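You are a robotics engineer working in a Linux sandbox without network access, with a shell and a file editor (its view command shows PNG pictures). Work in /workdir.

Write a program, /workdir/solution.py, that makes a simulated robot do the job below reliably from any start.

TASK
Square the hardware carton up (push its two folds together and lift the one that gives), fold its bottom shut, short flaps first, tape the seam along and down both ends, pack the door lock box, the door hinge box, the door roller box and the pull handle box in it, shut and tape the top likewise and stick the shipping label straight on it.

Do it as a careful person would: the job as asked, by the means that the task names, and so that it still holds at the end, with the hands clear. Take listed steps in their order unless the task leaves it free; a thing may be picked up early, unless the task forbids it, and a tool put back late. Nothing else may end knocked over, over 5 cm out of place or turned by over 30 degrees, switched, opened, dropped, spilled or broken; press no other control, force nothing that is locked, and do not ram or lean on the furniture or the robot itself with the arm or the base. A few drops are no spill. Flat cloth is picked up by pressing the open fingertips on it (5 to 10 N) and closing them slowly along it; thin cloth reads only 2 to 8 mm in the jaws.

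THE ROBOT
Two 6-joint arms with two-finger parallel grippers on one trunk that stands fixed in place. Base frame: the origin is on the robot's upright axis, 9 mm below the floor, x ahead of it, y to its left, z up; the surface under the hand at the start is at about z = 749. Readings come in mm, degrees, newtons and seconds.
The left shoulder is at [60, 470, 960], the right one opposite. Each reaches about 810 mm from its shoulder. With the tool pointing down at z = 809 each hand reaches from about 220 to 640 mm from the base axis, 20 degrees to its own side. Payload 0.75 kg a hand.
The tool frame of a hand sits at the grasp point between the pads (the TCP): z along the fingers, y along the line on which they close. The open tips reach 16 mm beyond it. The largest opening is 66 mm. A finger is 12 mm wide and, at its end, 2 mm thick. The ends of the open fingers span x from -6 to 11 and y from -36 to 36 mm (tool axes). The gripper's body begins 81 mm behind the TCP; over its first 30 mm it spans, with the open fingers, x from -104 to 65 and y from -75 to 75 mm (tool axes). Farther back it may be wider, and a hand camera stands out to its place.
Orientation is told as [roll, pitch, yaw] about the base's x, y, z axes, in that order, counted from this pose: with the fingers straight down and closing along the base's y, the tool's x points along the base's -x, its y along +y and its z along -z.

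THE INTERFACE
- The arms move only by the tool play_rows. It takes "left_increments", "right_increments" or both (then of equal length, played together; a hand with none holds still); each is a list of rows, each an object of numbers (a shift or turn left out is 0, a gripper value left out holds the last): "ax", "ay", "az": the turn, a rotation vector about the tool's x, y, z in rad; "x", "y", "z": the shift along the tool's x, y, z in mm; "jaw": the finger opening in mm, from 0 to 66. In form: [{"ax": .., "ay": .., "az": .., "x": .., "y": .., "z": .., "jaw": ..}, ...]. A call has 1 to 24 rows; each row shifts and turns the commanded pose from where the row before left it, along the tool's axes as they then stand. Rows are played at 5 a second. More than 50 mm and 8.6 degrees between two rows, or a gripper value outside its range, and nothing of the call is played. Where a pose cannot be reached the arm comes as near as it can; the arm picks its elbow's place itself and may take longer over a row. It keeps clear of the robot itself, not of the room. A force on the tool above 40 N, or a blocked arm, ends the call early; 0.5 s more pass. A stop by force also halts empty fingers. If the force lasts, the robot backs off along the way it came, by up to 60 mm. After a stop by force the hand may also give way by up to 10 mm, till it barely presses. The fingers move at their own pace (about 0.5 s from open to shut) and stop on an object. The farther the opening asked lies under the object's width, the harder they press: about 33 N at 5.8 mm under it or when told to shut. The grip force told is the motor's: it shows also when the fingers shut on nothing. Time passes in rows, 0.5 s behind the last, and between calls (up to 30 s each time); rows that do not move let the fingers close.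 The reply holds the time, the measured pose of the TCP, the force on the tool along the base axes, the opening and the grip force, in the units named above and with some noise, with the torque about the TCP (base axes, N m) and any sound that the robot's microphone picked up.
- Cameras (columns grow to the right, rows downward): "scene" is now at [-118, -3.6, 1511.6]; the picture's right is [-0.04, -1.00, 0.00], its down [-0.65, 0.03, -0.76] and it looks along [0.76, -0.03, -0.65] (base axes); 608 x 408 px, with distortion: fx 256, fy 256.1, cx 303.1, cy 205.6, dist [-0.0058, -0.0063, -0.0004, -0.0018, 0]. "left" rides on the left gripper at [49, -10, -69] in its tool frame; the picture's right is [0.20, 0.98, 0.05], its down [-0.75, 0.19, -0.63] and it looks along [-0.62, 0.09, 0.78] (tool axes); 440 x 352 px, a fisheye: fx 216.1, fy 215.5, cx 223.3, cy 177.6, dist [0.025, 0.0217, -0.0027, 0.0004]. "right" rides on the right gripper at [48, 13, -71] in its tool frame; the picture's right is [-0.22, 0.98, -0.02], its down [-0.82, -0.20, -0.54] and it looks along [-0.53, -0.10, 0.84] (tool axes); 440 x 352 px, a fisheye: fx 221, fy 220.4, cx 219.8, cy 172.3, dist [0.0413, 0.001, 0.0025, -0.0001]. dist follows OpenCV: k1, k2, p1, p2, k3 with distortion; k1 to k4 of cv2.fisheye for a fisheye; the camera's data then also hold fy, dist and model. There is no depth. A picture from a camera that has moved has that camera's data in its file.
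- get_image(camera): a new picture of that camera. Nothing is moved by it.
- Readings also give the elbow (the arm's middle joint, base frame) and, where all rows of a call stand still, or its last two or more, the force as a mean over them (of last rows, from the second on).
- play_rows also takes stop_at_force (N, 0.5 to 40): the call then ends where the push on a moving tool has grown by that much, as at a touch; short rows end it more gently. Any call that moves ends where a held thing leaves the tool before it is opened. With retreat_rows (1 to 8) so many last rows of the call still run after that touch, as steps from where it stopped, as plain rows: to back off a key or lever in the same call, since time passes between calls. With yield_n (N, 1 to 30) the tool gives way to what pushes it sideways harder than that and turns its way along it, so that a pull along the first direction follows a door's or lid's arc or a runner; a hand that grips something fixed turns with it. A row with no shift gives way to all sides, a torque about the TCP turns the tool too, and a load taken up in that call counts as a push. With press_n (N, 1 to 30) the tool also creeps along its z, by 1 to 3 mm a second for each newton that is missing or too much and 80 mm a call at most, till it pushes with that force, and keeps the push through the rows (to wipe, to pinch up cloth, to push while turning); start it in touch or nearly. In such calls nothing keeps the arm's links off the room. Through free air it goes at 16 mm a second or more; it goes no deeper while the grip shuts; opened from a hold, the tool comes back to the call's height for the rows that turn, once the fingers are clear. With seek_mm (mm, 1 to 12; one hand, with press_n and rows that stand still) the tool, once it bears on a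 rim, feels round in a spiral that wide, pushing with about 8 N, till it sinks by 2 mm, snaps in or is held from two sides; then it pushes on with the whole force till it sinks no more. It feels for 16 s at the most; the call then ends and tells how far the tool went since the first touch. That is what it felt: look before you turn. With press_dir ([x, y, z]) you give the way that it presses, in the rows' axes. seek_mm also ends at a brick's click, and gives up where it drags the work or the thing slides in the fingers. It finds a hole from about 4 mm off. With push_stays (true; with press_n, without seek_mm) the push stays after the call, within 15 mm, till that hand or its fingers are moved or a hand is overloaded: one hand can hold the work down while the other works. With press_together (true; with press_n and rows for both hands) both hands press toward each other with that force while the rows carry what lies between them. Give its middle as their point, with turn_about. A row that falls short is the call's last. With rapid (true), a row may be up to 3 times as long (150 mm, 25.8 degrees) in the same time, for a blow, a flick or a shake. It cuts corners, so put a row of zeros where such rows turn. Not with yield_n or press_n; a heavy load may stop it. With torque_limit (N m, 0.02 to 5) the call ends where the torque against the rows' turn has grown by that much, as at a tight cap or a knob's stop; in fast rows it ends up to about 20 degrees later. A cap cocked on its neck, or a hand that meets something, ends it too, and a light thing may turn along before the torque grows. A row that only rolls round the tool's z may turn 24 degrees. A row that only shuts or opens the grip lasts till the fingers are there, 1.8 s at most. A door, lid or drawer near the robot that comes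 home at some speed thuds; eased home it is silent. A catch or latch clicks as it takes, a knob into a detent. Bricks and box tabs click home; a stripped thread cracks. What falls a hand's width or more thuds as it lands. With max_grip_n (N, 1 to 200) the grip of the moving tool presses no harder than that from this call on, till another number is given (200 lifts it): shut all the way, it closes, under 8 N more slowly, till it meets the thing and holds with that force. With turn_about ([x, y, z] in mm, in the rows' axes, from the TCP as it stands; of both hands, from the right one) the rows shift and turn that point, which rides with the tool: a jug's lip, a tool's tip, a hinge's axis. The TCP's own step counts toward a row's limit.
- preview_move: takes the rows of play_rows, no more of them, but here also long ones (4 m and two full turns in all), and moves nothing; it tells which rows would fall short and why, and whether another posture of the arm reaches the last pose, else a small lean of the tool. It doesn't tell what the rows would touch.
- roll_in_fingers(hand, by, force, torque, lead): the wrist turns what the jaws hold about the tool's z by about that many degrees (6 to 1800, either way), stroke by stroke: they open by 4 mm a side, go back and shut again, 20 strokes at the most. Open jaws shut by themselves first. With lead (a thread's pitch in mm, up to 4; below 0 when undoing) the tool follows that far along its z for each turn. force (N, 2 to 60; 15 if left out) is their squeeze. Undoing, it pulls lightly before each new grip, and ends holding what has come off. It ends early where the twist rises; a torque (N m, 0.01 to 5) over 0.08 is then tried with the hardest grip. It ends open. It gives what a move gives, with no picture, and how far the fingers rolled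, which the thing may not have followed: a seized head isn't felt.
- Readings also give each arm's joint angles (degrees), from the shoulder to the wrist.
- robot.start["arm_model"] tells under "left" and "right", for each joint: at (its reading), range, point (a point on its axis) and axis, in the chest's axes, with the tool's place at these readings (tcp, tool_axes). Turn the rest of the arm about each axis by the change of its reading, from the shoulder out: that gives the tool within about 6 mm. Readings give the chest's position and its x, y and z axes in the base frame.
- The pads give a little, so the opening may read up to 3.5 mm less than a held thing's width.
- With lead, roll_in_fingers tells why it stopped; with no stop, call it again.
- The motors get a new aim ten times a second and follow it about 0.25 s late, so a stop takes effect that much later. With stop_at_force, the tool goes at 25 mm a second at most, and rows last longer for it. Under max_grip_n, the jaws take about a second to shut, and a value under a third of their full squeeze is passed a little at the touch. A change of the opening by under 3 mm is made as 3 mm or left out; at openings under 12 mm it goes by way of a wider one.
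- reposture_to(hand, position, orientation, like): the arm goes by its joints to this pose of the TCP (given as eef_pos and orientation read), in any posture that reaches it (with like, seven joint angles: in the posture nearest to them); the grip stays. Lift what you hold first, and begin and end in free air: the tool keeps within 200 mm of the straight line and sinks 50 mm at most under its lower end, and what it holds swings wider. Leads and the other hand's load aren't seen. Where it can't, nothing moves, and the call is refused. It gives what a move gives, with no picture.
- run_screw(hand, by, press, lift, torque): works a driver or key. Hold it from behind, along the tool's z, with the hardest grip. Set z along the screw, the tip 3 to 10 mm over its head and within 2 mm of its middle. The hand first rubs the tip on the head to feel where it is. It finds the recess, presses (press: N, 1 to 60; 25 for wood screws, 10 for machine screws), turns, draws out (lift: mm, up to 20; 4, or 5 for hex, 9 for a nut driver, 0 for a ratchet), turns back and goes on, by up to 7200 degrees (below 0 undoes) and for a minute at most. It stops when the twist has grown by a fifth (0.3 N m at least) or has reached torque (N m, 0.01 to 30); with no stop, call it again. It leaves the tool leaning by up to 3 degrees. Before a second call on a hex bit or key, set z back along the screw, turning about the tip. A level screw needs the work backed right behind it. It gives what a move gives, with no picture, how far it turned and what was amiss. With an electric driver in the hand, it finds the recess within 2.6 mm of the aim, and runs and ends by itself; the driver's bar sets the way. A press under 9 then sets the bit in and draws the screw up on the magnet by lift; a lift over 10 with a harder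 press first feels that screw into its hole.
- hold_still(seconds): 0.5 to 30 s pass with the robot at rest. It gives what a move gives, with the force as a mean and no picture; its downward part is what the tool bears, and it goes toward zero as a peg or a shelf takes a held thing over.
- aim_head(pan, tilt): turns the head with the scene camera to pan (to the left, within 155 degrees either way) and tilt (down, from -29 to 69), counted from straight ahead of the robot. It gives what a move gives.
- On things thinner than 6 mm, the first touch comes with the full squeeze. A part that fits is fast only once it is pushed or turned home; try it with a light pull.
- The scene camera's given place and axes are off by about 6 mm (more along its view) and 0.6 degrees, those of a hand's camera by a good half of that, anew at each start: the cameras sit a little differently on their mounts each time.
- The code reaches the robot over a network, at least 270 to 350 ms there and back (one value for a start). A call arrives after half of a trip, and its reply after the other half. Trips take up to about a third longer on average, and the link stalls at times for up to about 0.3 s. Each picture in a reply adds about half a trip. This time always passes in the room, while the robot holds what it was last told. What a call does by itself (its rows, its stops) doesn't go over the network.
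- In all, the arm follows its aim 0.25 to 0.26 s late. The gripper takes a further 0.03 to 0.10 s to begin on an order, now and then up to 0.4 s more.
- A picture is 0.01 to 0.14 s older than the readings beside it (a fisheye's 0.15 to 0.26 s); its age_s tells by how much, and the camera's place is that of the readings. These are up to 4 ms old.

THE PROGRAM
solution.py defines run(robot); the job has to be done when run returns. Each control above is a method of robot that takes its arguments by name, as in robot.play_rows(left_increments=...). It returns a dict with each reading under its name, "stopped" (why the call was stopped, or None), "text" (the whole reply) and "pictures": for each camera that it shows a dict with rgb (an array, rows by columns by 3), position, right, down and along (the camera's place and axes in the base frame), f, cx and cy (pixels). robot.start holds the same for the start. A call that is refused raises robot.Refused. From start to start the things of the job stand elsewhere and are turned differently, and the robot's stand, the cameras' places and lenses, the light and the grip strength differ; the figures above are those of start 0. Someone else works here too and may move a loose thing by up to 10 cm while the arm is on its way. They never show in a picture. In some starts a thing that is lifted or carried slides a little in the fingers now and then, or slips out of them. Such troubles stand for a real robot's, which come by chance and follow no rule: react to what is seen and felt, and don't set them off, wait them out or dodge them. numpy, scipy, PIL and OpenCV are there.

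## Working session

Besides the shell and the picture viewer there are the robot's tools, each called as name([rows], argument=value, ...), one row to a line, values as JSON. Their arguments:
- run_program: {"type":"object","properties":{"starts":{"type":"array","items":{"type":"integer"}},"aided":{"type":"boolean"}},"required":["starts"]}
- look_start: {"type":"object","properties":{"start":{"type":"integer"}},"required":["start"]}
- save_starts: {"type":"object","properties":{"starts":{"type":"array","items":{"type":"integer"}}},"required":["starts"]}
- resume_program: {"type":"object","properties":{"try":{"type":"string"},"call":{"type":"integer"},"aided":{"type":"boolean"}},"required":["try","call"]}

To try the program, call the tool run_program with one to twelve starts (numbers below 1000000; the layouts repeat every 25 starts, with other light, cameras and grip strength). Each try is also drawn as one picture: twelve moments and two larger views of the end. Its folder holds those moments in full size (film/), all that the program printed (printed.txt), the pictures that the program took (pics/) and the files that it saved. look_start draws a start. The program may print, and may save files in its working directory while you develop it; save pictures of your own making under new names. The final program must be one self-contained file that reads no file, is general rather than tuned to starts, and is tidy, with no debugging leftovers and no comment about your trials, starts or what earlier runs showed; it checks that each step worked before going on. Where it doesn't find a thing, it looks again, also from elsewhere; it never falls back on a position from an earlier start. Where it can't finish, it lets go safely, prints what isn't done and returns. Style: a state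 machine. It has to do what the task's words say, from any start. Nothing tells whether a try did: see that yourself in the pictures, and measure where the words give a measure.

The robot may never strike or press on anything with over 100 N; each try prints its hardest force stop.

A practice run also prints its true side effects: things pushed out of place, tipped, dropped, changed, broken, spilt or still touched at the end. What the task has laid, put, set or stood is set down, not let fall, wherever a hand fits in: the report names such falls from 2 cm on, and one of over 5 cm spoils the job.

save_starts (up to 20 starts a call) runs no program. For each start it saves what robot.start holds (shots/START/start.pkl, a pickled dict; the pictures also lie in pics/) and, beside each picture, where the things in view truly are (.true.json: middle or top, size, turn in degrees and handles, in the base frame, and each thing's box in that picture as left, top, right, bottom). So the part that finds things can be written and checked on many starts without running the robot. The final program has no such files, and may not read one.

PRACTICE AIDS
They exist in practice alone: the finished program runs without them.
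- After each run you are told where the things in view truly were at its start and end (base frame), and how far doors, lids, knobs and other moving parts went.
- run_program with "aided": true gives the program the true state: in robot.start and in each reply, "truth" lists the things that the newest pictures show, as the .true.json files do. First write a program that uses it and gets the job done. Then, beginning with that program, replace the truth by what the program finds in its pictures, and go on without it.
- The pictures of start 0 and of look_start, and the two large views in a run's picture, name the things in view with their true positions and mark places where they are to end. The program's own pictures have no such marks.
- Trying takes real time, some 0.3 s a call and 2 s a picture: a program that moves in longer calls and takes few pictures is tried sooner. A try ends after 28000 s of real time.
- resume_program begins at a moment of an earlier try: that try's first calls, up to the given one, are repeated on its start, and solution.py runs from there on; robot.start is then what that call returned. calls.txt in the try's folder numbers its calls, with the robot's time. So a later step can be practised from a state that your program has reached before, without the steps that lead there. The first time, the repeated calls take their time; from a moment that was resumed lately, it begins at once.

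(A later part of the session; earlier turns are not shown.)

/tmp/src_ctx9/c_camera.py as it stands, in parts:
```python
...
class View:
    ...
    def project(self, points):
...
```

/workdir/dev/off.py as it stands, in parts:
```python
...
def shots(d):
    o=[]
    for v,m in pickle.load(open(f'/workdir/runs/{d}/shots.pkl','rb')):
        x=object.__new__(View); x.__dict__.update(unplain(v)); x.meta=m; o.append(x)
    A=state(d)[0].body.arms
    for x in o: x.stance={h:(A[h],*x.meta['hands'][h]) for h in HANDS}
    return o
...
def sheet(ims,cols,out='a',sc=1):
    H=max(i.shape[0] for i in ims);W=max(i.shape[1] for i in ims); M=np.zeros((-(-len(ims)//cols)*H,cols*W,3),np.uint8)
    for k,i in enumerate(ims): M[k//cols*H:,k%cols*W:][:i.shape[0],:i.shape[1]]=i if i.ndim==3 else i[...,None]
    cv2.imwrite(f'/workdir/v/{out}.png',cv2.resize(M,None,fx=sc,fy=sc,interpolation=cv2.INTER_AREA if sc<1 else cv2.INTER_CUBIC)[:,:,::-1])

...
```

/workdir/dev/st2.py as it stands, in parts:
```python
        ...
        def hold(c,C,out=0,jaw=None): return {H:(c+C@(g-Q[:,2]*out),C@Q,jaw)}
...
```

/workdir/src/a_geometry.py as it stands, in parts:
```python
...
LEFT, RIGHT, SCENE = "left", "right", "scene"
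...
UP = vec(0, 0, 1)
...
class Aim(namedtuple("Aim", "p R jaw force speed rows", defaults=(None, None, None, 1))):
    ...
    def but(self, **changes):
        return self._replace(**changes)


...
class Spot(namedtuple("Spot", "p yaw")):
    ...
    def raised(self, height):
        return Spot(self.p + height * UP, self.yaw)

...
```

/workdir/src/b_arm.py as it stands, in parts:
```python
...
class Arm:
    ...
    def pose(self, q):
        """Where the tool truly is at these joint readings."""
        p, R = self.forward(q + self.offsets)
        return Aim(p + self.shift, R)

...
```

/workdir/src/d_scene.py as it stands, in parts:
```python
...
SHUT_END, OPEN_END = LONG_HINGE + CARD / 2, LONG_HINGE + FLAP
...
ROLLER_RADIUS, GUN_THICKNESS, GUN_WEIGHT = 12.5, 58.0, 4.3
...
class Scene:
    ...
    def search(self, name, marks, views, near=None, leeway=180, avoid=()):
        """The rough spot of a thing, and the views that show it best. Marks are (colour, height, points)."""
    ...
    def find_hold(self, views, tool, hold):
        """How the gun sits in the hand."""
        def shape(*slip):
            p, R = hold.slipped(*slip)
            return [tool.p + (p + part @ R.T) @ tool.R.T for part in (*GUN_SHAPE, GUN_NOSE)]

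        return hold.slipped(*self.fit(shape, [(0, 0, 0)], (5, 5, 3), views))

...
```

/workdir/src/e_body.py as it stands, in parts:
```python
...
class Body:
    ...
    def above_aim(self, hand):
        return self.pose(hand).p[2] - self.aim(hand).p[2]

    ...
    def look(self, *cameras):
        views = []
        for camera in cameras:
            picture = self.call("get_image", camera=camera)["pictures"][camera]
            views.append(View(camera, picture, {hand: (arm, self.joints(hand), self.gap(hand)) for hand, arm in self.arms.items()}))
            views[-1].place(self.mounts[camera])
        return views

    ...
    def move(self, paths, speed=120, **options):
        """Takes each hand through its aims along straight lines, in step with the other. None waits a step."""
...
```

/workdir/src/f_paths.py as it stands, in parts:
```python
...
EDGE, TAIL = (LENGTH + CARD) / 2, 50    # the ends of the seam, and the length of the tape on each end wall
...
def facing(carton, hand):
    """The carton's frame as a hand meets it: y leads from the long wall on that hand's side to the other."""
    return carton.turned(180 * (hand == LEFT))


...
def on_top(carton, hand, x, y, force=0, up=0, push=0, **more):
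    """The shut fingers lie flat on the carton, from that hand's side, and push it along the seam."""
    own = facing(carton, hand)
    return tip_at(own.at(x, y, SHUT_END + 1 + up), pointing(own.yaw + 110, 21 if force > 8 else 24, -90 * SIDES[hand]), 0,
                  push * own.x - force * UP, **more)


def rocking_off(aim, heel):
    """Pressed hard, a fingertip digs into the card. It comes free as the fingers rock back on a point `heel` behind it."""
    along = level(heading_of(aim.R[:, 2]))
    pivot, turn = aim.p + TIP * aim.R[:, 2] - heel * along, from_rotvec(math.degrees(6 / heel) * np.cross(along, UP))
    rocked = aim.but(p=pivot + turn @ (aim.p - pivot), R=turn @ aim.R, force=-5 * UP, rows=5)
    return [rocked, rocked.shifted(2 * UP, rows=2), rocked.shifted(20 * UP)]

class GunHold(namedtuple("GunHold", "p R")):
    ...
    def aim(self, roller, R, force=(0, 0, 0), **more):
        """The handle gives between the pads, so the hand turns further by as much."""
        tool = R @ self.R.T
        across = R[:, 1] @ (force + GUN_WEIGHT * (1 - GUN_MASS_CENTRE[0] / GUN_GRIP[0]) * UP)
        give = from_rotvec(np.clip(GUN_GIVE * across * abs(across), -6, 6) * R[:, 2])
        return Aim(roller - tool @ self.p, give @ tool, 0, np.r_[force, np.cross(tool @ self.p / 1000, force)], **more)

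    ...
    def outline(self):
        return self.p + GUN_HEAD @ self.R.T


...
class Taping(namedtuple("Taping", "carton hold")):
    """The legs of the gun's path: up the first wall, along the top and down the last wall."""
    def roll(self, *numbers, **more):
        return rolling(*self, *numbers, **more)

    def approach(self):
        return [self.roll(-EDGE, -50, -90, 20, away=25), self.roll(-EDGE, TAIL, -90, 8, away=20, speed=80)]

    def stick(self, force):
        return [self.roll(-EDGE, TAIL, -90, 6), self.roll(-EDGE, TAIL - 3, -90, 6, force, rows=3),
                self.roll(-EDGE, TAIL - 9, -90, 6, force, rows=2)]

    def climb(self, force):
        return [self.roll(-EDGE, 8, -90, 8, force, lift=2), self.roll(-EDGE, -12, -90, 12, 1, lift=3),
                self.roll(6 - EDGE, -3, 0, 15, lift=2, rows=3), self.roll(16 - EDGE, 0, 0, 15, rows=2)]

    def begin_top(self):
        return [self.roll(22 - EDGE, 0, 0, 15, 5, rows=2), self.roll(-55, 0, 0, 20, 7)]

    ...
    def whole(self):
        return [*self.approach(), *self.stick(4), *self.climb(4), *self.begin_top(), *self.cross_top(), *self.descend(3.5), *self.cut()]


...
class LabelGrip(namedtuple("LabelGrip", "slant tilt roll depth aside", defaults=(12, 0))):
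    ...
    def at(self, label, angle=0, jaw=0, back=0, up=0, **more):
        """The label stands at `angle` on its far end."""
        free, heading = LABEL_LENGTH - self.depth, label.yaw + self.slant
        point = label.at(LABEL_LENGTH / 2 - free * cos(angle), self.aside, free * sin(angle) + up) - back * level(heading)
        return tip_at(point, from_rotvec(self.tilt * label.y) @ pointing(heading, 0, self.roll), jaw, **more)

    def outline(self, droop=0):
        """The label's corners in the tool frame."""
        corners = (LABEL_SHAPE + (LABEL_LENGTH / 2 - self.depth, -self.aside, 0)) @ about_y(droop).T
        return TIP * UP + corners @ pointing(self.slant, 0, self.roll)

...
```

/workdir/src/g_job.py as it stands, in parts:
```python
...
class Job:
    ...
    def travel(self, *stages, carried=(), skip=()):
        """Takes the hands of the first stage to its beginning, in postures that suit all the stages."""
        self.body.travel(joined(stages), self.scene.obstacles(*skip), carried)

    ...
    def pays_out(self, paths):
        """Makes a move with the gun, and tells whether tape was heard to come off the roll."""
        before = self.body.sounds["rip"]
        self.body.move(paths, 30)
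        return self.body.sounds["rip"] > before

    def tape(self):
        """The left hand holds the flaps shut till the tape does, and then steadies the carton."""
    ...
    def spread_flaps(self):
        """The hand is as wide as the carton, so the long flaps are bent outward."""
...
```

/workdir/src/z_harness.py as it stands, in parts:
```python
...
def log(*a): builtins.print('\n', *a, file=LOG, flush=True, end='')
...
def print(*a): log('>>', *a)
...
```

```bash
cd /workdir && dmesg 2>/dev/null | tail -5; cat runs/117_start59/printed.txt; tail -2 runs/117_start59/calls.txt; ls -la --time-style=full-iso runs/117_start*/log.txt | cut -c30-; grep -o "{tape[^}]*}" runs/117_start{52,57,63}/log.txt | paste -sd' ' | sed 's/runs.117_//g; s/.log.txt//g'; grep -n "== tape" runs/117_start57/log.txt; cat src/c_camera.py | head -62
```

```text
300 674.9 s get_image
301 675.5 s get_image
2 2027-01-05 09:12:12.486782235 +0000 runs/117_start52/log.txt
8 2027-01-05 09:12:01.326781765 +0000 runs/117_start57/log.txt
9 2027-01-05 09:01:19.502754693 +0000 runs/117_start59/log.txt
1 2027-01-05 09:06:21.254767421 +0000 runs/117_start61/log.txt
2 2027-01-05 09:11:12.374779700 +0000 runs/117_start63/log.txt
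1 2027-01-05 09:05:27.542765155 +0000 runs/117_start64/log.txt
9 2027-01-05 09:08:46.042821756 +0000 runs/117_start66/log.txt
1 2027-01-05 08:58:50.734748419 +0000 runs/117_start69/log.txt
start52:{tape 100,14,100} start52:{tape 100,14,100} start52:{tape 100,100,100} start52:{tape 100,0,100} start57:{tape 100,100,100} start57:{tape 100,14,100} start57:{tape 100,57,100} start57:{tape 100,71,100} start63:{tape 100,100,100} start63:{tape 100,100,100} start63:{tape 100,100,100} start63:{tape 100,100,100}
86: == tape @159 t=311
208: == tape @333 t=712
255: == tape @393 t=859
302: == tape @453 t=1006

# ----------------------------------------------------------------------------------------------------- cameras

BALL = np.array([unit(v) for v in itertools.product((-1, 0, 1), repeat=3) if any(v)])


class View:
    """A picture, with the lens and the place of its camera."""

    def __init__(self, camera, picture, stance):
        self.camera, self.stance = camera, stance       # the stance holds (arm, joints, opening) for each hand
        self.arm, self.q, _ = stance.get(camera, (None, None, None))
        self.rgb = np.ascontiguousarray(picture["rgb"], np.uint8)
        self.focal = vec(picture["f"], picture.get("fy", picture["f"]))
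        self.centre = vec(picture["cx"], picture["cy"])
        self.lens = vec(*picture.get("dist", [0] * 5))
        self.fisheye = picture.get("model") == "fisheye"
        u, _, vt = np.linalg.svd(np.array([picture["right"], picture["down"], picture["along"]], float).T)
        self.p, self.R = self.mount = vec(*picture["position"]), u @ vt
        if self.arm:
            p, R = self.arm.forward(self.q)
            self.mount = R.T @ (self.p - p), R.T @ self.R

    def place(self, error):
        """Puts the camera where it truly is, given the error of its mount (a shift and a turn in its own axes)."""
        p, R = self.mount
        if self.arm:
            tool = self.arm.pose(self.q)
            p, R = tool.p + tool.R @ p, tool.R @ R
        self.p, self.R = p + R @ error[:3], R @ from_rotvec(error[3:])

    def project(self, points):
        seen = (points - self.p) @ self.R
        across, depth = seen[..., :2], seen[..., 2:]
        if self.fisheye:
            radius = np.linalg.norm(across, axis=-1, keepdims=True) + 1e-9
            angle = np.minimum(np.arctan2(radius, depth), 1.7)
            flat = across / radius * angle * np.polyval([*self.lens[3::-1], 1], angle ** 2)
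        else:
            k1, k2, p1, p2, k3 = self.lens
            flat = np.clip(across / np.maximum(depth, 1), -1.5, 1.5)
            r2 = (flat ** 2).sum(-1, keepdims=True)
            flat = flat * (np.polyval([k3, k2, k1, 1], r2) + 2 * (flat @ (p2, p1))[..., None]) + r2 * (p2, p1)
        return flat * self.focal + self.centre

    def rays(self, pixels):
        """Unit rays through these pixels, in the camera's own axes."""
        matrix = np.r_[np.c_[np.diag(self.focal), self.centre], [[0, 0, 1]]]
        undistort = cv2.fisheye.undistortPoints if self.fisheye else cv2.undistortPoints
        flat = undistort(np.asarray(pixels, float).reshape(-1, 1, 2), matrix, self.lens)[:, 0]
        rays = np.c_[flat, np.ones(len(flat))]
        return rays / np.linalg.norm(rays, axis=1, keepdims=True)

    def layers(self):
        """Red, green and blue, and a fourth layer that is 1 where the robot does not hide the room."""
        free = cv2.erode((cv2.blur(self.rgb.max(2), (5, 5)) > 6).astype(np.uint8), np.ones((9, 9)))
        for arm, q, jaw in self.stance.values():
            centres, radii = arm.spheres(q, jaw)
            for centre, radius in zip(centres, radii):
                if (centre - self.p) @ self.R[:, 2] > 0.7 * radius:
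                    outline = self.project(centre + radius * BALL).astype(np.int32)
```

```bash
cd /workdir && ./ed z <<'E'
    for v in views: DEV['shots'].append((v, dict(
=>
    for v in views: DEV['shots'].append((copy.copy(v), dict(
====
cpu={time.process_time():.0f}")
=>
cpu={time.process_time():.0f} mb={__import__('resource').getrusage(0).ru_maxrss // 1000}")
E
cat > tp <<'E'
#!/usr/bin/env python3
"""tp RUN.. - taping passes in brief"""
import sys,re,glob
for p in sys.argv[1:]:
  for d in sorted(glob.glob(f'/workdir/runs/{p}*')):
    for m in re.finditer(r'== tape @(\d+)(.*?)== put_gun(?:.*?(\{tape[^}]*\}))?',open(d+'/log.txt').read(),re.S):
        o=[]
        for l in m[2].split('\n')[3:-2]:
            s=''.join(w[0] for h in re.findall(r'heard: ([^>]*)',l) for w in h.split(', ')).replace('s','S'); r=re.search(r' R(\S+)',l)
            if r and '|r' in l: o.append(s+'('+r[1]+')')
        print(d.split('start')[1],m[1],' '.join(o[-9:]),m[3])
E
chmod +x tp; ./tp 117
```

```text
52 191 (-114,2,75) (-126,0,51) (-116,0,57) (-116,-2,56) (-117,-4,56) (-117,-6,56) S(-66,-13,66) r(-56,-10,66) rrS(-149,1,147) {tape 100,14,100}
52 255 r(121,-1,19) r(95,5,70) r(53,-3,65) rr(-104,5,76) (-115,0,74) (-127,-1,53) Sr(-90,-7,66) r(-70,-3,65) rS(-145,1,151) {tape 100,14,100}
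52 315 rr(55,1,65) rrr(-102,6,72) (-113,4,72) (-126,3,50) (-116,5,57) (-119,5,55) r(-121,-11,46) r(-121,-10,13) S(-150,14,149) {tape 100,100,100}
52 482 r(121,-2,14) r(97,2,67) rr(57,-9,65) rrr(-102,-5,71) (-112,-6,72) (-125,-4,51) (-85,-8,66) r(-64,-4,65) rS(-146,0,138) {tape 100,0,100}
57 159 rr(55,7,64) rrr(-102,7,67) (-108,5,70) (-124,6,48) r(-116,5,56) (-117,3,56) rr(-121,-5,40) r(-123,-8,5) S(-151,14,142) {tape 100,100,100}
57 333 r(121,-1,7) r(97,5,66) rr(54,-2,64) rrr(-103,-2,66) (-111,-1,71) (-124,-2,49) (-80,-4,67) Sr(-67,0,64) rS(-151,-4,141) {tape 100,14,100}
57 393 r(121,0,7) rr(99,2,65) r(60,-1,64) rrrr(-100,1,67) (-106,-4,70) (-120,-3,50) r(-87,-4,64) r(-64,0,64) r(-146,1,139) {tape 100,57,100}
57 453 r(120,-2,7) rr(99,4,65) r(58,-3,64) rrr(-101,1,67) (-107,-2,71) (-122,0,50) S(-77,-6,67) r(-66,-3,64) rS(-148,0,142) {tape 100,71,100}
59 175 r(121,9,9) r(104,13,65) rr(65,6,65) rrrr(-99,12,65) (-110,10,66) (-121,7,45) r(-121,2,40) r(-120,1,0) S(-152,14,138) {tape 100,100,100}
61 164 r(122,5,5) r(106,12,64) rr(63,7,65) rrr(-99,9,65) (-105,7,67) (-121,6,45) r(-121,1,42) r(-121,-4,1) S(-144,18,139) {tape 100,100,100}
61 324 r(120,7,7) r(103,17,67) rr(57,12,65) rrr(-98,13,67) (-109,8,69) (-121,9,49) r(-122,3,45) r(-120,4,4) SrS(-147,17,140) {tape 100,100,100}
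63 190 r(124,3,9) r(97,14,67) rr(58,5,65) rrrr(-104,12,66) (-114,8,66) (-126,9,43) r(-121,0,39) r(-121,0,0) S(-149,18,140) {tape 100,100,100}
63 351 rSr(121,7,3) r(99,16,65) rr(56,9,65) rrr(-102,11,65) (-111,7,64) (-123,5,44) r(-123,3,40) rSr(-122,-7,-4) rS(-149,19,133) {tape 100,100,100}
63 405 rSr(121,4,6) r(99,10,65) rr(56,0,65) rrr(-103,2,65) (-111,0,65) (-127,-1,44) r(-121,-1,43) rSr(-122,-13,-3) S(-149,11,135) {tape 100,100,100}
63 459 rSr(121,4,6) r(99,16,65) r(58,12,66) rrr(-102,13,65) (-111,6,65) (-122,8,43) r(-120,1,38) rSr(-122,-4,-5) rS(-147,16,133) {tape 100,100,100}
64 222 (-22,-15,69) (-29,-14,68) r(21,-24,68) (33,-20,68) S(32,-29,67) (42,-24,67) (48,-27,71) (53,-24,67) (-49,-74,150) {tape 15,0,100}
64 285 r(121,-1,6) r(104,6,68) rr(60,0,67) rrr(-102,8,69) (-107,3,67) (-122,2,46) r(-120,-3,43) r(-120,-6,2) S(-146,12,138) {tape 100,100,100}
66 201 r(120,5,10) r(103,10,66) rr(63,5,65) rrrr(-99,7,65) (-110,3,67) (-121,2,46) r(-121,-1,43) r(-120,-3,2) S(-145,12,140) {tape 100,100,100}
66 364 r(121,6,5) r(103,13,67) rr(61,7,65) rrr(-98,8,65) (-106,5,67) (-121,5,45) r(-120,5,44) r(-121,3,3) SrS(-145,15,135) {tape 100,100,100}
69 162 r(123,9,12) r(104,12,66) rr(59,4,65) rrrr(-100,11,71) (-111,6,68) (-121,7,50) r(-121,-4,43) r(-121,-7,3) S(-146,15,144) {tape 100,100,100}
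```

```bash
cd /workdir && ./tl 117_start52 190 206 200 | sed 's/|l [^|]*|/|/'; ./tl 117_start57 332 346 200 | sed 's/|l [^|]*|/|/';  ./tl 117_start63 352 366 200 | sed 's/|l [^|]*|/|/'; ./tl 117_start64 221 231 200
```

```text
--- 117_start52
#190 |r 387,-524,905 e-2,-1,-2 g21.8
#191 |r 388,-524,945 g21.8 G142,33,137 a47 z801
== tape @191 t=385
#192 |r 501,-278,1136 g21.8 G121,32,156 a38 R171,-88,128
#193 |r 461,-39,1157 g21.8 G123,32,156 a39 R146,44,107 (sr95) {hold 124,33,156 a39}
#196 |r 489,-57,1067 e-1,0,3 g21.8 G122,32,156 a38 R140,6,12
#197 |r 472,-51,1073 e-5,1,0 g23.2 <<rip>> G126,13,158 a39 R120,0,16
#198 |r 425,-27,1124 g21.8 <<rip>> G126,30,157 a39 R95,5,67
#199 |r 376,-11,1119 e1,-4,-4 g21.8 <<rip, rip>> C 353,-9,867 y-24 w87 G125,31,158 a39 R54,-1,65
#200 |l 374,46,920 e1,0,-4 G125,30,157 a39 R54,-2,65
#201 |r 223,59,1125 g21.8 <<rip, rip, rip, rip>> G124,31,157 a39 R-105,4,72
#202 |r 145,92,1092 e-3,-1,2 g21.8 G124,32,158 a39 R-114,2,75
#203 |r 126,100,1063 g21.8 G125,33,157 a39 R-126,0,51
#204 |r 133,97,1067 e4,-3,4 g22.6 G122,47,157 a38 R-116,0,57
#205 |r 114,106,1043 e-10,2,26 g21.8 G133,30,150 a42 R-116,-2,56
#206 |r 134,98,1064 e4,-2,0 g22.9 G123,51,151 a40 R-117,-4,56
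--- 117_start57
#332 |r 612,-514,888 e-2,-2,-4 g21.6
#333 |r 614,-514,927 e0,-2,-5 g21.6 G144,32,129 a49 z814
== tape @333 t=712
#334 |r 504,-272,1105 e2,0,-2 g21.6 G146,34,123 a51 R143,-71,182
#335 |r 464,-57,1094 e-2,-1,3 g21.6 G145,35,124 a50 R142,0,110 (sr138) {hold 145,33,123 a50}
#338 |r 499,-74,994 e2,0,5 g21.6 G145,35,125 a50 R143,4,8
#339 |r 482,-65,994 e-1,2,-4 g23.0 <<rip>> G148,13,127 a50 R121,-1,7
#340 |r 437,-37,1054 e3,2,2 g21.6 <<rip>> G148,32,125 a50 R97,5,66
#341 |r 389,-17,1050 e2,-3,1 g21.6 <<rip, rip>> G147,33,126 a50 R54,-2,64
#342 |l 388,38,856 G147,31,126 a50 R55,-3,64
#343 |r 242,64,1049 g21.6 <<rip, rip, rip>> G148,32,124 a50 R-103,-2,66
#344 |r 168,102,1019 e-3,-1,1 g21.6 G146,31,126 a49 R-111,-1,71
#345 |r 150,113,990 g21.6 G147,31,125 a50 R-124,-2,49
#346 |r 180,103,995 e25,-8,4 g21.6 G146,32,125 a50 R-80,-4,67
--- 117_start63
#352 |r 480,-40,1094 e0,4,4 g21.7 G149,34,126 a49 R147,8,107 (sr142) {hold 150,33,125 a50}
#355 |r 514,-59,997 e4,1,4 g21.7 G149,32,128 a49 R148,8,6
#356 |r 492,-46,994 e-6,7,-7 g23.9 <<rip, snap, rip>> G151,6,132 a48 R121,7,3
#357 |r 452,-23,1058 e4,3,4 g21.7 <<rip>> G149,33,133 a48 R99,16,65
#358 |r 402,-3,1056 e2,-2,4 g21.7 <<rip, rip>> G147,34,134 a47 R56,9,65
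#359 |l 401,49,854 G148,33,134 a47 R55,9,65
#360 |r 254,79,1054 e-1,2,2 g21.7 <<rip, rip, rip>> G148,32,134 a47 R-102,11,65
#361 |r 179,116,1018 e-3,-1,-1 g21.7 G148,34,134 a47 R-111,7,64
#362 |r 161,128,990 g21.7 G149,33,132 a48 R-123,5,44
#363 |r 169,123,995 e4,-3,3 g23.9 <<rip>> G145,61,128 a48 R-123,3,40
#364 |r 167,125,948 e7,-4,3 g24.5 <<rip, snap, rip>> G150,66,120 a50 R-122,-7,-4
#365 |r 314,50,1118 e1,3,-3 g22.0 <<rip, snap>> G147,38,140 a45 R-149,19,133
#366 |l 409,62,914 G147,36,140 a45 R-149,19,133
== put_gun_back @366 t=807
--- 117_start64
#221 |r 478,-483,907 e-1,1,-3 g21.7
#222 |r 479,-483,946 e0,1,-3 g21.7 G149,33,131 a49 z807
== tape @222 t=441
#223 |r 475,-41,1158 e1,5,-3 g21.7 G151,32,129 a50 R148,8,98 (sr102) {hold 150,33,125 a50}
#226 |r 508,-58,1067 e2,1,3 g21.7 G150,34,130 a49 R145,9,4
#227 |l 352,-18,931 e10,2,4 |r 485,-48,1070 e-7,5,-2 g22.3 <<rip>> C 353,-8,872 y-21 w87 bb=86 G153,18,129 a50 R120,1,9
#228 |r 444,-31,1126 e4,0,0 g21.7 <<rip>> G151,31,130 a49 R115,5,64
#229 |l 350,-18,931 e8,2,4 |r 410,-25,1114 e19,-14,-10 g22.4 <<rip>> C 347,-6,872 y-22 w88 G152,16,134 a49 R116,-7,56
#230 |l 388,39,933 e2,2,6 <<rip>> C 303,11,873 y-20 w88 G149,32,133 a48 R119,-1,46
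#231 |l 387,41,930 e1,3,3 |r 240,55,1129 e0,1,5 g21.7 <<snap>> C 292,43,872 y-6 w88 G149,29,136 a48 R-7,-10,69
```

```bash
cd /workdir && cat > dev/jump.py <<'E'
def extra(job):
    body, scene, carton, pressing = job.body, job.scene, job.scene.carton, job.body.aim(LEFT)
    job.travel({RIGHT: Taping(carton, job.hold).whole()}, carried=job.hold.outline(), skip=["gun"])
    job.hold = scene.find_hold(body.look(SCENE, RIGHT), body.pose(RIGHT), job.hold); legs = Taping(carton, job.hold); roll = legs.roll
    body.move({RIGHT: legs.approach()}); body.move({RIGHT: legs.stick(4), LEFT: [None, pressing.but(force=2.5 * carton.x - 14 * UP)]}, 30)
    for a in legs.climb(4): body.move({RIGHT: [a]}, 30)
    body.move({RIGHT: legs.begin_top(), LEFT: [None, pressing.but(force=-14 * UP)]}, 30)
    body.move({LEFT: [*rocking_off(pressing, 70), on_top(carton, LEFT, 0, -55, up=20), on_top(carton, LEFT, 0, -55, 12, rows=4)]}, 60)
    x = -55
    for d in (22, 28, 35, 45):
        body.move({RIGHT: [roll(x, -4, 0, 20, rows=3), roll(x + d, -4, 0, 20, rows=3), roll(x + d, -2, 0, 20, rows=2)]}, 30); x += d
        body.move({RIGHT: [roll(x, 0, 0, 20, 9, rows=3)]}); x += 6
        body.move({RIGHT: [roll(x, 0, 0, 20, 9, rows=3)]})
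    body.move({RIGHT: [roll(x, -10, 0, 20)]}); body.move({RIGHT: [roll(x, -30, 0, 20)]}); body.look(SCENE, LEFT); body.move({RIGHT: [roll(x, -70, 0, 20)]}); body.look(SCENE, LEFT)
E
./mk resume=117_start61:164 extra=jump away; ./tl 117_start64 209 216 200
```

```text
--- 117_start64
#209 |r 466,-443,1026 e0,1,7
#210 |r 401,-446,1064 e-1,1,7
== take_gun @211 t=421
#212 |r 386,-424,864 (sr98) {gun -1,-1 0°}
== take_gun @214 t=423
#215 |r 405,-463,864 (sr100) {gun -1,0 -0°}
```

resume_program(try="117_start61", call=164, aided=true)

```text
start 61: the program ran to its end; ended at 386 s after 31 calls; force stops 0; side effects: hp carton back bottom is still touched; hp gun is still touched; picture: runs/118_start61/film.png
truly, at the start (base frame, mm): hardware carton middle [365.0, 53.0, 746.0], turned -58.0 degrees; door lock box middle [466.0, 315.0, 761.0], turned 66.0 degrees; hardware carton inside top [327.0, 29.0, 822.0], turned -58.0 degrees; door hinge box middle [262.0, 170.0, 758.0], turned -8.0 degrees; door roller box middle [557.0, 298.0, 762.0], turned 58.0 degrees; pull handle box middle [559.0, 150.0, 757.0], turned 18.0 degrees; shipping label middle [590.0, -265.0, 819.0], turned -65.0 degrees; hardware carton left top flap middle [421.0, 123.0, 752.0], turned to 0.0 degrees (shut 90.0, open 0.0); hardware carton left wall middle [349.0, 78.0, 752.0], turned to 2.0 degrees (shut 90.0, open 0.0); hardware carton front top flap middle [441.0, 100.0, 746.0], turned to 0.0 degrees (shut 90.0, open 0.0); hardware carton left bottom flap middle [277.0, 33.0, 752.0], turned to 0.0 degrees (shut 90.0, open 0.0); hardware carton front bottom flap middle [290.0, 6.0, 746.0], turned to 0.0 degrees (shut 90.0, open 0.0); hardware carton back bottom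 flap middle [369.0, -122.0, 755.0], turned to 0.0 degrees (shut 90.0, open 0.0); hardware carton back wall middle [445.0, -74.0, 755.0], turned to 178.0 degrees (shut 90.0, open 0.0); hardware carton back top flap middle [520.0, -27.0, 755.0], turned to 0.0 degrees (shut 90.0, open 0.0)
truly, at the end (base frame, mm): door lock box middle [466.0, 315.0, 761.0], turned 66.0 degrees; hardware carton inside top [372.0, -24.0, 915.0], turned -27.0 degrees; door hinge box middle [362.0, 392.0, 758.0], turned 0.0 degrees; pull handle box middle [499.0, 462.0, 757.0], turned 0.0 degrees; hardware carton back bottom flap middle [396.0, 8.0, 921.0], turned to 90.3 degrees (shut 90.0, open 0.0); hardware carton back wall middle [413.0, 42.0, 870.0], turned to 92.6 degrees (shut 90.0, open 0.0); red tape gun middle [288.0, 26.0, 1155.0], turned -23.0 degrees; hardware carton left bottom flap middle [313.0, 5.0, 917.0], turned to 90.0 degrees (shut 90.0, open 0.0); hardware carton front bottom flap middle [355.0, -58.0, 921.0], turned to 90.3 degrees (shut 90.0, open 0.0); hardware carton left wall middle [280.0, 23.0, 870.0], turned to 87.4 degrees (shut 90.0, open 0.0); hardware carton back top flap middle [414.0, 43.0, 782.0], turned to -2.4 degrees (shut 90.0, open 0.0); leaflet middle [796.0, -50.0, 877.0], turned -86.0 degrees
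truly, parts that move: hardware carton left top flap turns from 90 (shut) to 0 (open) degrees: 0 at the start, 0 to 0 on the way, 0 at the end; hardware carton left wall turns from 90 (shut) to 0 (open) degrees: 2 at the start, 2 to 134.9 on the way, 87.4 at the end; hardware carton front top flap turns from 90 (shut) to 0 (open) degrees: 0 at the start, -3.2 to 2.5 on the way, 2.5 at the end; hardware carton left bottom flap turns from 90 (shut) to 0 (open) degrees: 0 at the start, 0 to 103 on the way, 90 at the end; hardware carton front bottom flap turns from 90 (shut) to 0 (open) degrees: 0 at the start, 0 to 90.3 on the way, 90.3 at the end; hardware carton back bottom flap turns from 90 (shut) to 0 (open) degrees: 0 at the start, -1.4 to 90.3 on the way, 90.3 at the end; hardware carton back wall turns from 90 (shut) to 0 (open) degrees: 178 at the start, 45.1 to 178 on the way, 92.6 at the end; hardware carton back top flap turns from 90 (shut) to 0 (open) degrees: 0 at the start, -3 to 5.8 on the way, -2.4 at the end
```

```bash
cd /workdir && ./tl 118_start61 168 230 | sed 's/|l [^|]*|/|/; s/ g2[0-9.]*//'
```

```text
--- 118_start61
#168 |r 516,-77,1062 rb=90 G149,34,127 a49 R143,8,3
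#169 |r 499,-68,1065 e-3,2,-4 <<rip>> G151,12,128 a49 R121,3,7
#170 |r 494,-62,1100 e-2,6,-3 <<rip>> G152,9,130 a49 R124,10,40
#171 |r 483,-53,1127 e-2,8,3 G151,28,129 a49 R120,17,66
#172 |r 463,-46,1128 e3,3,2 G151,30,129 a49 R111,13,69
#173 |r 458,-44,1124 e6,0,1 <<rip>> G151,30,127 a49 R105,10,65
#174 |r 405,-22,1122 e2,-3,1 <<rip>> bt=-3 G150,26,130 a48 R63,7,65
#175 |l 403,30,923 G151,27,128 a49 R61,4,65
#176 |r 385,-7,1124 G150,31,130 a48 R36,11,66
#177 |r 384,-11,1123 <<rip>> G150,29,130 a49 R33,5,65
#178 |r 381,-12,1123 e3,-6,2 <<rip>> G151,29,129 a49 R30,2,65
#179 |r 352,7,1123 G149,31,130 a49 R2,10,66
#180 |r 353,3,1123 e0,-4,2 <<rip>> G149,32,130 a48 R-3,5,65
#181 |r 352,3,1123 e4,-7,2 G150,31,129 a49 R-3,3,65
#182 |r 316,28,1123 <<rip>> G149,30,130 a48 R-40,13,66
#183 |r 319,25,1123 <<rip>> G150,30,129 a49 R-41,9,65
#184 |r 316,25,1122 e5,-3,2 G151,29,129 a49 R-41,6,65
#185 |r 270,51,1123 G151,29,128 a49 R-90,9,66
#186 |r 274,48,1123 <<rip>> G149,31,129 a48 R-94,10,65
#187 |r 272,48,1122 e5,-4,1 G149,31,128 a49 R-96,7,65
#188 |r 264,54,1130 e-3,3,-1 G149,30,129 a49 R-100,10,73
#189 |r 265,52,1150 G149,30,130 a48 R-96,10,94 (sl2)
#192 |r 263,52,1192 e-4,1,1 G150,30,129 a49 R-98,8,135 (sl4)
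== end t=382 cpu=1 mb=123
```

```bash
cd /workdir && sed -i 's/roll(x, -4, 0, 20, rows=3), roll(x + d, -4, 0, 20, rows=3), roll(x + d, -2, 0, 20, rows=2)/roll(x, -11, 0, 20, rows=3), roll(x + d, -11, 0, 20, rows=3), roll(x + d, -9, 0, 20, rows=2)/; s/(22, 28, 35, 45)/(20, 27, 34, 42)/' dev/jump.py && ./mk resume=117_start61:164 extra=jump away
```

```text
(no output)
```

resume_program(try="117_start61", call=164, aided=true)

```text
start 61: the program ran to its end; ended at 386 s after 31 calls; force stops 0; side effects: hp carton back bottom is still touched; hp gun is still touched; picture: runs/119_start61/film.png
truly, at the start (base frame, mm): hardware carton middle [365.0, 53.0, 746.0], turned -58.0 degrees; door lock box middle [466.0, 315.0, 761.0], turned 66.0 degrees; hardware carton inside top [327.0, 29.0, 822.0], turned -58.0 degrees; door hinge box middle [262.0, 170.0, 758.0], turned -8.0 degrees; door roller box middle [557.0, 298.0, 762.0], turned 58.0 degrees; pull handle box middle [559.0, 150.0, 757.0], turned 18.0 degrees; shipping label middle [590.0, -265.0, 819.0], turned -65.0 degrees; hardware carton left top flap middle [421.0, 123.0, 752.0], turned to 0.0 degrees (shut 90.0, open 0.0); hardware carton left wall middle [349.0, 78.0, 752.0], turned to 2.0 degrees (shut 90.0, open 0.0); hardware carton front top flap middle [441.0, 100.0, 746.0], turned to 0.0 degrees (shut 90.0, open 0.0); hardware carton left bottom flap middle [277.0, 33.0, 752.0], turned to 0.0 degrees (shut 90.0, open 0.0); hardware carton front bottom flap middle [290.0, 6.0, 746.0], turned to 0.0 degrees (shut 90.0, open 0.0); hardware carton back bottom flap middle [369.0, -122.0, 755.0], turned to 0.0 degrees (shut 90.0, open 0.0); hardware carton back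 wall middle [445.0, -74.0, 755.0], turned to 178.0 degrees (shut 90.0, open 0.0); hardware carton back top flap middle [520.0, -27.0, 755.0], turned to 0.0 degrees (shut 90.0, open 0.0)
truly, at the end (base frame, mm): door lock box middle [466.0, 315.0, 761.0], turned 66.0 degrees; hardware carton inside top [372.0, -24.0, 915.0], turned -27.0 degrees; door hinge box middle [362.0, 392.0, 758.0], turned 0.0 degrees; pull handle box middle [499.0, 462.0, 757.0], turned 0.0 degrees; hardware carton back bottom flap middle [396.0, 8.0, 921.0], turned to 90.3 degrees (shut 90.0, open 0.0); hardware carton back wall middle [413.0, 42.0, 870.0], turned to 92.6 degrees (shut 90.0, open 0.0); red tape gun middle [294.0, 24.0, 1154.0], turned -24.0 degrees; hardware carton left bottom flap middle [313.0, 4.0, 917.0], turned to 90.0 degrees (shut 90.0, open 0.0); hardware carton front bottom flap middle [355.0, -58.0, 921.0], turned to 90.3 degrees (shut 90.0, open 0.0); hardware carton left wall middle [280.0, 23.0, 870.0], turned to 87.4 degrees (shut 90.0, open 0.0); hardware carton back top flap middle [414.0, 43.0, 782.0], turned to -2.7 degrees (shut 90.0, open 0.0); leaflet middle [796.0, -50.0, 877.0], turned -86.0 degrees
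truly, parts that move: hardware carton left top flap turns from 90 (shut) to 0 (open) degrees: 0 at the start, 0 to 0 on the way, 0 at the end; hardware carton left wall turns from 90 (shut) to 0 (open) degrees: 2 at the start, 2 to 87.4 on the way, 87.4 at the end; hardware carton front top flap turns from 90 (shut) to 0 (open) degrees: 0 at the start, 0 to 2.5 on the way, 2.5 at the end; hardware carton left bottom flap turns from 90 (shut) to 0 (open) degrees: 0 at the start, 0 to 90 on the way, 90 at the end; hardware carton front bottom flap turns from 90 (shut) to 0 (open) degrees: 0 at the start, 0 to 90.3 on the way, 90.3 at the end; hardware carton back bottom flap turns from 90 (shut) to 0 (open) degrees: 0 at the start, 0 to 90.3 on the way, 90.3 at the end; hardware carton back wall turns from 90 (shut) to 0 (open) degrees: 178 at the start, 92.6 to 178 on the way, 92.6 at the end; hardware carton back top flap turns from 90 (shut) to 0 (open) degrees: 0 at the start, -2.7 to 0 on the way, -2.7 at the end
```

```bash
cd /workdir && ./tl 119_start61 175 230 | sed 's/|l [^|]*|/|/; s/ g2[0-9.]*//; s/ G[^R]*/ /; s/|r [0-9,-]*//' | paste -sd' '; python3 - <<'E'
exec(open('/workdir/dev/off.py').read())
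V=shots('119_start61'); v=V[4]; c,R,_=v.meta['carton']; u=v.project(c+50*UP).astype(int)
sheet([cv2.resize(v.rgb[u[1]-50:u[1]+60,u[0]-70:u[0]+70],None,fx=3.2,fy=3.2,interpolation=cv2.INTER_CUBIC),V[5].rgb],2)
E
```

```text
--- 119_start61 #175 |l 404,30,923 R63,8,65 #176  R41,15,73 #177  e1,-3,3 <<rip>> R36,8,65 #178  e3,-6,3 R31,6,65 #179  R7,13,73 #180  e0,-4,4 <<rip>> R-1,8,65 #181  e3,-6,4 R-2,7,65 #182  R-35,11,72 #183  e0,1,3 <<rip>> R-41,10,65 #184  e5,-2,3 R-42,10,65 #185  R-84,11,73 #186  e0,-1,3 <<rip>> R-89,9,65 #187  e3,-3,3 R-90,7,65 #188  e-2,3,0 R-92,8,73 #189  R-89,9,94 (sl2) #192  e-3,1,1 bt=-3 R-94,9,134 (sl4) == end t=382 cpu=1 mb=123
```

View /workdir/v/a.png

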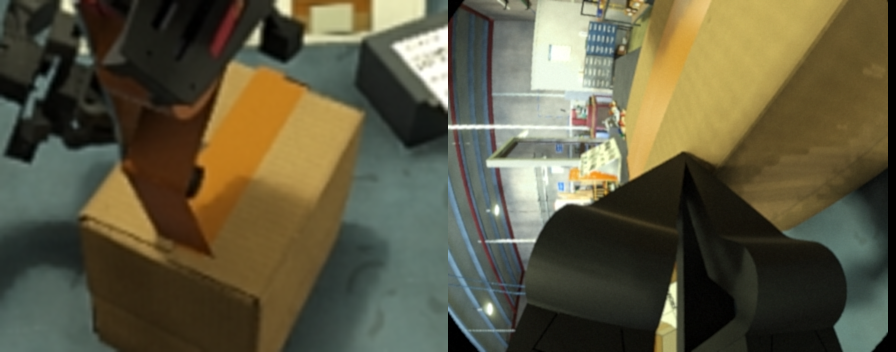

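```bash
cd /workdir && ./ed f <<'E'
    The handle leads, `slope` off the upright.
    """
    way = facing(carton, LEFT)
=>
    The handle leads, `slope` off the upright. The soft arm drifts across the seam, which the aim makes up for.
    """
    way, aside = facing(carton, LEFT), np.interp(face, (-90, 0, 90), (3, 5, -1))
====
    return hold.aim(way.at(x, 0, SHUT_END - drop) + (ROLLER_RADIUS + away) * normal, R,
                    lift * UP - force * normal, **more)
=>
    return hold.aim(way.at(x, aside, SHUT_END - drop) + (ROLLER_RADIUS + away) * normal, R, lift * UP - force * normal, **more)
====
                self.roll(6 - EDGE, -3, 0, 15, lift=2, rows=3)
...
def clasping(
=>
                self.roll(8 - EDGE, -4, 0, 15, lift=2, rows=3), self.roll(22 - EDGE, -2, 0, 15, rows=3)]

    def begin_top(self):
        return [self.roll(25 - EDGE, 0, 0, 15, 7, rows=2), self.roll(-55, 0, 0, 20, 9)]

    def cross_top(self):
        """With the handle steep, the push goes along it and does not turn it between the pads."""
        return [self.roll(EDGE - 18, 0, 0, 20, 8, speed=40), self.roll(EDGE - 9, 0, 0, 20, 8, rows=3)]

    def leave_top(self):
        return [self.roll(EDGE - 9, -1, 0, 22, rows=2), self.roll(EDGE, -2, 15, 47, speed=80)]

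    def clear_edge(self, away):
        return [self.roll(EDGE, 0, 70, 49, away=away, rows=2), self.roll(EDGE, 11, 90, 52, away=away, lift=-1, rows=3)]

    def descend(self, force):
        return [self.roll(EDGE, 11, 90, 52, force, rows=3), self.roll(EDGE, 33, 90, 54, force)]

    def cut(self, force):
        return [self.roll(EDGE, TAIL - 5, 90, 54, force, speed=30), self.roll(EDGE, TAIL, 90, 36, 2),
                self.roll(EDGE, TAIL, 90, 28, away=30), self.roll(EDGE, -30, 90, 0, away=40), self.roll(EDGE, -90, 90, -10, away=20)]

    def whole(self):
        return [*self.approach(), *self.stick(4), *self.climb(4), *self.begin_top(), *self.cross_top(), *self.leave_top(),
                *self.descend(4), *self.cut(4)]


def clasping(
E
./ed g <<'E'
        legs, snaps = Taping(carton, self.hold), body.sounds["snap"]
=>
        legs = Taping(carton, self.hold)
====
        body.move({RIGHT: legs.climb(force)}, 30)
        body.move({RIGHT: legs.begin_top(), LEFT: [None, pressing.but(force=-14 * UP)]}, 30)
=>
        snaps = body.sounds["snap"]
        body.move({RIGHT: legs.climb(force), LEFT: [None, pressing.but(force=-14 * UP)]}, 30)
        body.move({RIGHT: legs.begin_top()}, 30)
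====
        for away in (4, 9, 15):
=>
        legs = Taping(carton.raised(body.above_aim(RIGHT)), self.hold)
        body.move({RIGHT: legs.leave_top()}, 30)
        for away in (4, 9, 15):
====
            body.move({RIGHT: legs.descend(force)[:1]}, 30)
            if self.pays_out({RIGHT: legs.descend(force)[1:]}):
=>
            if self.pays_out({RIGHT: legs.descend(force)}):
====
legs.cut()}
=>
legs.cut(force)}
E
./tl 117_start69 205 262 200 | grep -v "^#2[45][0-9] |[lr] [0-9,-]* *\(e[0-9,-]*\)\? *$"; ./tl 117_start59 283 297 200;  grep -B6 -A4 "refused" runs/117_start63/log.txt | cut -c1-200
```

```text
--- 117_start69
#205 |l 439,77,812 e-1,1,-4 |r 318,-116,815
== spread_flaps @205 t=448
#206 |l 281,132,1023 |r 349,-163,914
#207 |l 285,123,971 |r 349,-163,914
#209 |r 281,-159,972 (slr91) {carton 4,1 0° s0 20,4,8,7}
#213 |l 426,44,957 |r 344,-79,957 (slr94) {carton 7,-1 0° s0 3,-1,9,7}
#217 |l 458,97,861 e3,4,-3 |r 311,-133,861 e0,-3,-4 C 386,-18,797 y148 w87 bt=-51 ft=-50
#219 |l 443,75,937 e-1,-1,-3 |r 323,-111,940 bt=-28 ft=-27
== spread_flaps @219 t=483
#220 |l 294,121,972 |r 288,-160,974 (slr97) {carton 3,-1 2° s0 0,-15,8,-27}
#224 |l 427,44,958 |r 349,-80,956 (slr100) {carton 3,-4 1° s0 -13,-24,7,-27}
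#228 |l 464,107,860 e9,10,-4 |r 318,-134,859 e0,-2,-6 bt=-57 ft=-99
#230 |l 445,79,940 |r 328,-113,940 C 386,-15,797 y150 w87 bt=-33 ft=-52
== spread_flaps @230 t=508
#231 |l 295,119,969 e1,-1,-4 |r 289,-160,972 (slr103) {carton 2,-2 2° s0 0,-12,8,-34}
#235 |l 424,48,958 |r 349,-78,957 (slr106) {carton 3,-5 1° s0 -11,-36,8,-34}
#239 |l 466,119,857 e14,19,-7 |r 319,-138,855 e0,-6,-9 C 411,22,835 y150 w87 up0,42,-39
#241 |l 440,83,936 e0,1,-3 |r 329,-112,939 C 388,-17,809 y150 w87 up0,56,-10
== spread_flaps @241 t=532
#242 |l 295,123,971 |r 288,-158,971 C 382,-27,797 y150 w87 (slr109) {carton 4,-1 2° s0 -1,8,9,-32}
#246 |l 421,36,960 e0,0,3 |r 345,-91,957 (slr112) {carton 6,-4 3° s0 -14,7,11,-32}
#250 |l 464,106,857 e15,18,-7 |r 317,-149,854 e1,-5,-11 C 406,11,834 y149 w87 up0,42,-38
#252 |l 437,70,939 |r 326,-124,940 C 378,-37,797 y150 w87
== spread_flaps @252 t=556
#253 |l 293,111,971 |r 286,-167,972 (slr115) {carton 4,-1 3° s0 -2,7,9,-33}
#257 |l 416,27,959 |r 342,-100,958 (slr118) {carton 4,-3 2° s0 -13,6,9,-32}
#261 |l 459,97,857 e15,19,-7 |r 312,-158,855 e0,-5,-9 C 401,-4,834 y150 w87 up0,43,-38 bt=-36
--- 117_start59
#283 |l 319,3,816 e2,-1,5 g47.4 
#284 |l 317,5,801 g47.4 
#285 |l 334,32,957 
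== pack @285 t=640
== fold_short_flaps @285 t=640
#286 |l 266,160,964 |r 270,-129,961 (slr120) {carton 4,0 0° s0 20,2,8,-20}
#290 |l 248,85,900 |r 488,-36,900 e-2,3,8 C 371,20,785 y155 w87 lt=-36 (slr123) {carton 3,3 1° s0 10,20,-23,-16}
#294 |l 279,71,833 e4,0,1 |r 464,6,818 e-3,6,10 C 394,19,785 y158 w87 lt=-25 
#295 |l 279,71,833 e4,0,1 |r 474,1,812 e5,1,9 lt=-34
#297 |l 252,81,901 |r 455,7,934 C 400,19,785 y158 w87 lt=-20 
== fold_short_flaps @297 t=671
 #77 |l 327,426,832  [handle 327,426,763 y-134 t0]  (sl37)  {box 0,1 1°}
 == make_room @79 t=137
 #80 |l 612,110,824 e-1,0,4 f-13,7,1  (sl39)  {box 1,2 -0°}
 #83 |l 648,85,771 e1,-2,7 f-14,10,4 g52.1
 #84 |l 629,98,825 e1,-3,0 f16,-10,-7 g49.6  [hinge 631,97,816 y-82 t10]
 #85 |l 584,35,892 e2,-2,-2 f14,-8,-7 g49.6  [hinge 586,29,885 y-62 t29]
 >> Setback in make_room: reposture_to was refused: it found no way there; nothing moved
 == make_room @88 t=154
 #89 |l 581,61,921 e245,-211,81 dq153 f12,-10,-6 g49.6  <<left hand out of reach, approached as far as the arm can: row 2 (row 2: the arm can't take that pose from this posture; short by 5.0 mm and 2.
 >> Setback in make_room: left hand out of reach, approached as far as the arm can: row 2 (row 2: the arm can't take that pose from this posture; short by 5.0 mm and 2.0 degrees)
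 #90 |l 585,60,947 e4,-1,26 dq11 g49.3  [hinge 585,54,932 y-44 t15]
```

```bash
cd /workdir && python3 - <<'E'
import re,glob
for d in sorted(glob.glob('runs/109*')+glob.glob('runs/117*')):
    L=open(d+'/log.txt').read(); m=re.search(r'== spread_flaps(.*?)(== fold_long|\Z)',L,re.S)
    if m: print(d[5:], ' '.join(f'{a}:{b}' for a,b in re.findall(r'\(sl?r(\d+)\) +\{carton \S+ \S+ s0 ([^}]*)\}',m[1])[:9]))
E
cat dev/see5.py; ls runs/117_start69/pics | sed -n '190,200p'
```

```text
109_start20 101:3,2,6,2 104:0,3,6,1 107:1,-29,5,-26 112:0,-30,3,-24 116:1,-30,3,-24 120:1,-30,3,-24 124:2,-30,3,-24 126:2,-30,5,-26 129:2,-31,3,-24
109_start21 93:8,4,6,2 96:8,4,3,2 99:1,-29,4,-26 104:3,-28,4,-25 108:3,-28,4,-25 112:3,-28,4,-25
109_start23 97:12,6,1,2 100:9,2,0,2 103:6,-29,1,-25 108:-3,-30,2,-25 112:-5,-30,2,-25 116:-4,-30,2,-25 120:-3,-30,2,-26 122:4,-29,2,-25 125:4,-29,-1,-26
109_start25 117:12,4,5,1 120:4,4,5,1 123:3,-29,4,-28 128:2,-28,3,-26 132:2,-28,3,-27 136:-3,-28,3,-25 140:2,-28,3,-25 142:2,-28,4,-27 145:2,-28,3,-26
109_start26 89:8,8,3,0 92:8,4,3,0 95:-8,-30,2,-26 100:-7,-30,1,-25 104:-8,-30,1,-25 108:-8,-30,2,-25 114:-8,-30,2,-25 116:-10,-30,2,-26 119:-10,-30,2,-26
117_start52 138:14,7,6,1 141:2,7,5,1 144:3,-27,6,-26 149:4,-27,4,-23 153:11,-27,4,-22 157:8,-27,4,-22 161:9,-26,3,-22 163:4,-27,5,-27 166:4,-27,4,-23
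117_start57 93:1,7,3,1 96:3,5,3,1 99:5,-27,3,-27 104:-2,-27,3,-27 108:-1,-27,3,-28 112:-4,-27,3,-26 116:-4,-27,3,-26 118:5,-27,3,-26 121:5,-27,0,-25
117_start59 95:0,4,9,6 98:-2,4,8,4 101:-1,-25,8,-21 106:4,9,5,-18 110:20,9,5,-16 114:20,9,5,-16 118:20,7,4,-17 120:20,2,8,-20 123:10,20,-23,-16
117_start61 95:17,5,4,2 98:-1,3,4,2 101:0,-29,4,-28 106:5,-29,4,-26 110:4,-29,3,-26 114:4,-29,3,-25 118:4,-29,3,-26 120:1,-29,4,-28 123:1,-29,3,-25
117_start63 97:13,2,4,1 100:1,4,3,1 103:6,-27,1,-25 108:7,-27,2,-24 112:6,-28,2,-24 116:-1,-28,2,-24 120:-1,-28,2,-24 122:5,-28,2,-24 125:5,-28,0,-25
117_start64 136:15,11,2,-12 139:12,12,1,-12 142:2,-27,3,-30 147:0,-27,2,-27 151:-5,-35,2,-21 155:-2,-28,2,-25 159:-3,-28,1,-25 161:2,-28,3,-29 164:2,-28,3,-26
117_start66 109:16,4,5,2 112:7,2,4,2 115:2,-30,4,-25 120:-4,-30,2,-24 124:-3,-30,3,-24 128:-4,-30,3,-24 132:-3,-30,3,-24 134:2,-31,3,-24 137:2,-31,2,-24
117_start69 91:20,4,8,7 94:3,-1,9,7 97:0,-15,8,-27 100:-13,-24,7,-27 103:0,-12,8,-34 106:-11,-36,8,-34 109:-1,8,9,-32 112:-14,7,11,-32 115:-2,7,9,-33
"""regression of find_carton over runs"""
exec(open('/workdir/dev/off.py').read())
exec(open('/workdir/dev/see2.py').read().split("if __name__")[0].split('\n',1)[1])
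rng=np.random.default_rng(0); N=0; E=[]
off=float(os.environ.get('OFF',6))
for r in runs(*sys.argv[1:]):
    s=state(r)[0].scene
    for i,g in enumerate(groups(shots(r))):
        m=g[-1].meta
        if m['state']=='calibrate' or len(g)<2 or not m['carton'] or m['state'] in('take_gun','tape','put_gun_back','take_label') or (m['state']=='pack' and g[-1].camera==LEFT): continue
        c,R,a=m['carton']
        if abs(R[2,1])<.99 or a<60: continue
        C=Spot(c,wrap(heading_of(R[:,0])+90,180)-90); sk=wrap(heading_of(R[:,0]*cos(a)+R[:,2]*sin(a))-C.yaw-90,180); tf=true_flaps(g[-1],C)
        s.upright=c[2]<830; s.skew=0; s.flaps=[30*round((f or 0)/30) for f in tf]; s.carton=Spot(C.p+off*level(rng.uniform(0,360)),C.yaw+rng.uniform(-4,4)); t0=time.time()
        try: k=s.find_carton(g)
        except Setback as e: print(r,m['state'],m['n'],e); continue
        E.append((norm(k.p-C.p),abs(k.yaw-C.yaw),time.time()-t0))
        if norm(k.p-C.p)>7 or abs(k.yaw-C.yaw)>2.7 or abs(s.skew-sk)>5: print(r,m['n'],str(m['state'])[:9],''.join(v.camera[0] for v in g),I(k.p-C.p),f"{k.yaw-C.yaw:.1f}° sk{sk:.0f}{s.skew-sk:+.1f}",' '.join(f"{-99 if a is None else a:.0f}/{b:.0f}" for a,b in zip(tf or [],s.flaps)))
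E=np.array(E); print(len(E),E.mean(0),np.percentile(E,95,axis=0))
240_scene.png
241_left.json
241_left.png
242_right.json
242_right.png
244_scene.json
244_scene.png
245_left.json
245_left.png
246_right.json
246_right.png
```

```bash
cd /workdir && cat > /tmp/t.py <<'E'
exec(open('/workdir/dev/off.py').read())
ims=[]
for r,n in (('117_start69',221),('117_start59',287)):
    F=[glob.glob(f'runs/{r}/pics/{k:03d}_*.png')[0] for k in (n,n+1,n+2)]; A=[cv2.imread(f)[:,:,::-1] for f in F]; A[0]=A[0][28:380,84:524]
    ims+=A
sheet(ims,3,sc=.9)
E
python3 /tmp/t.py
```

```text
Traceback (most recent call last):
  File "/tmp/t.py", line 4, in <module>
    F=[glob.glob(f'runs/{r}/pics/{k:03d}_*.png')[0] for k in (n,n+1,n+2)]; A=[cv2.imread(f)[:,:,::-1] for f in F]; A[0]=A[0][28:380,84:524]
       ~~~~~~~~~~~~~~~~~~~~~~~~~~~~~~~~~~~~~~~~~^^^
IndexError: list index out of range
```

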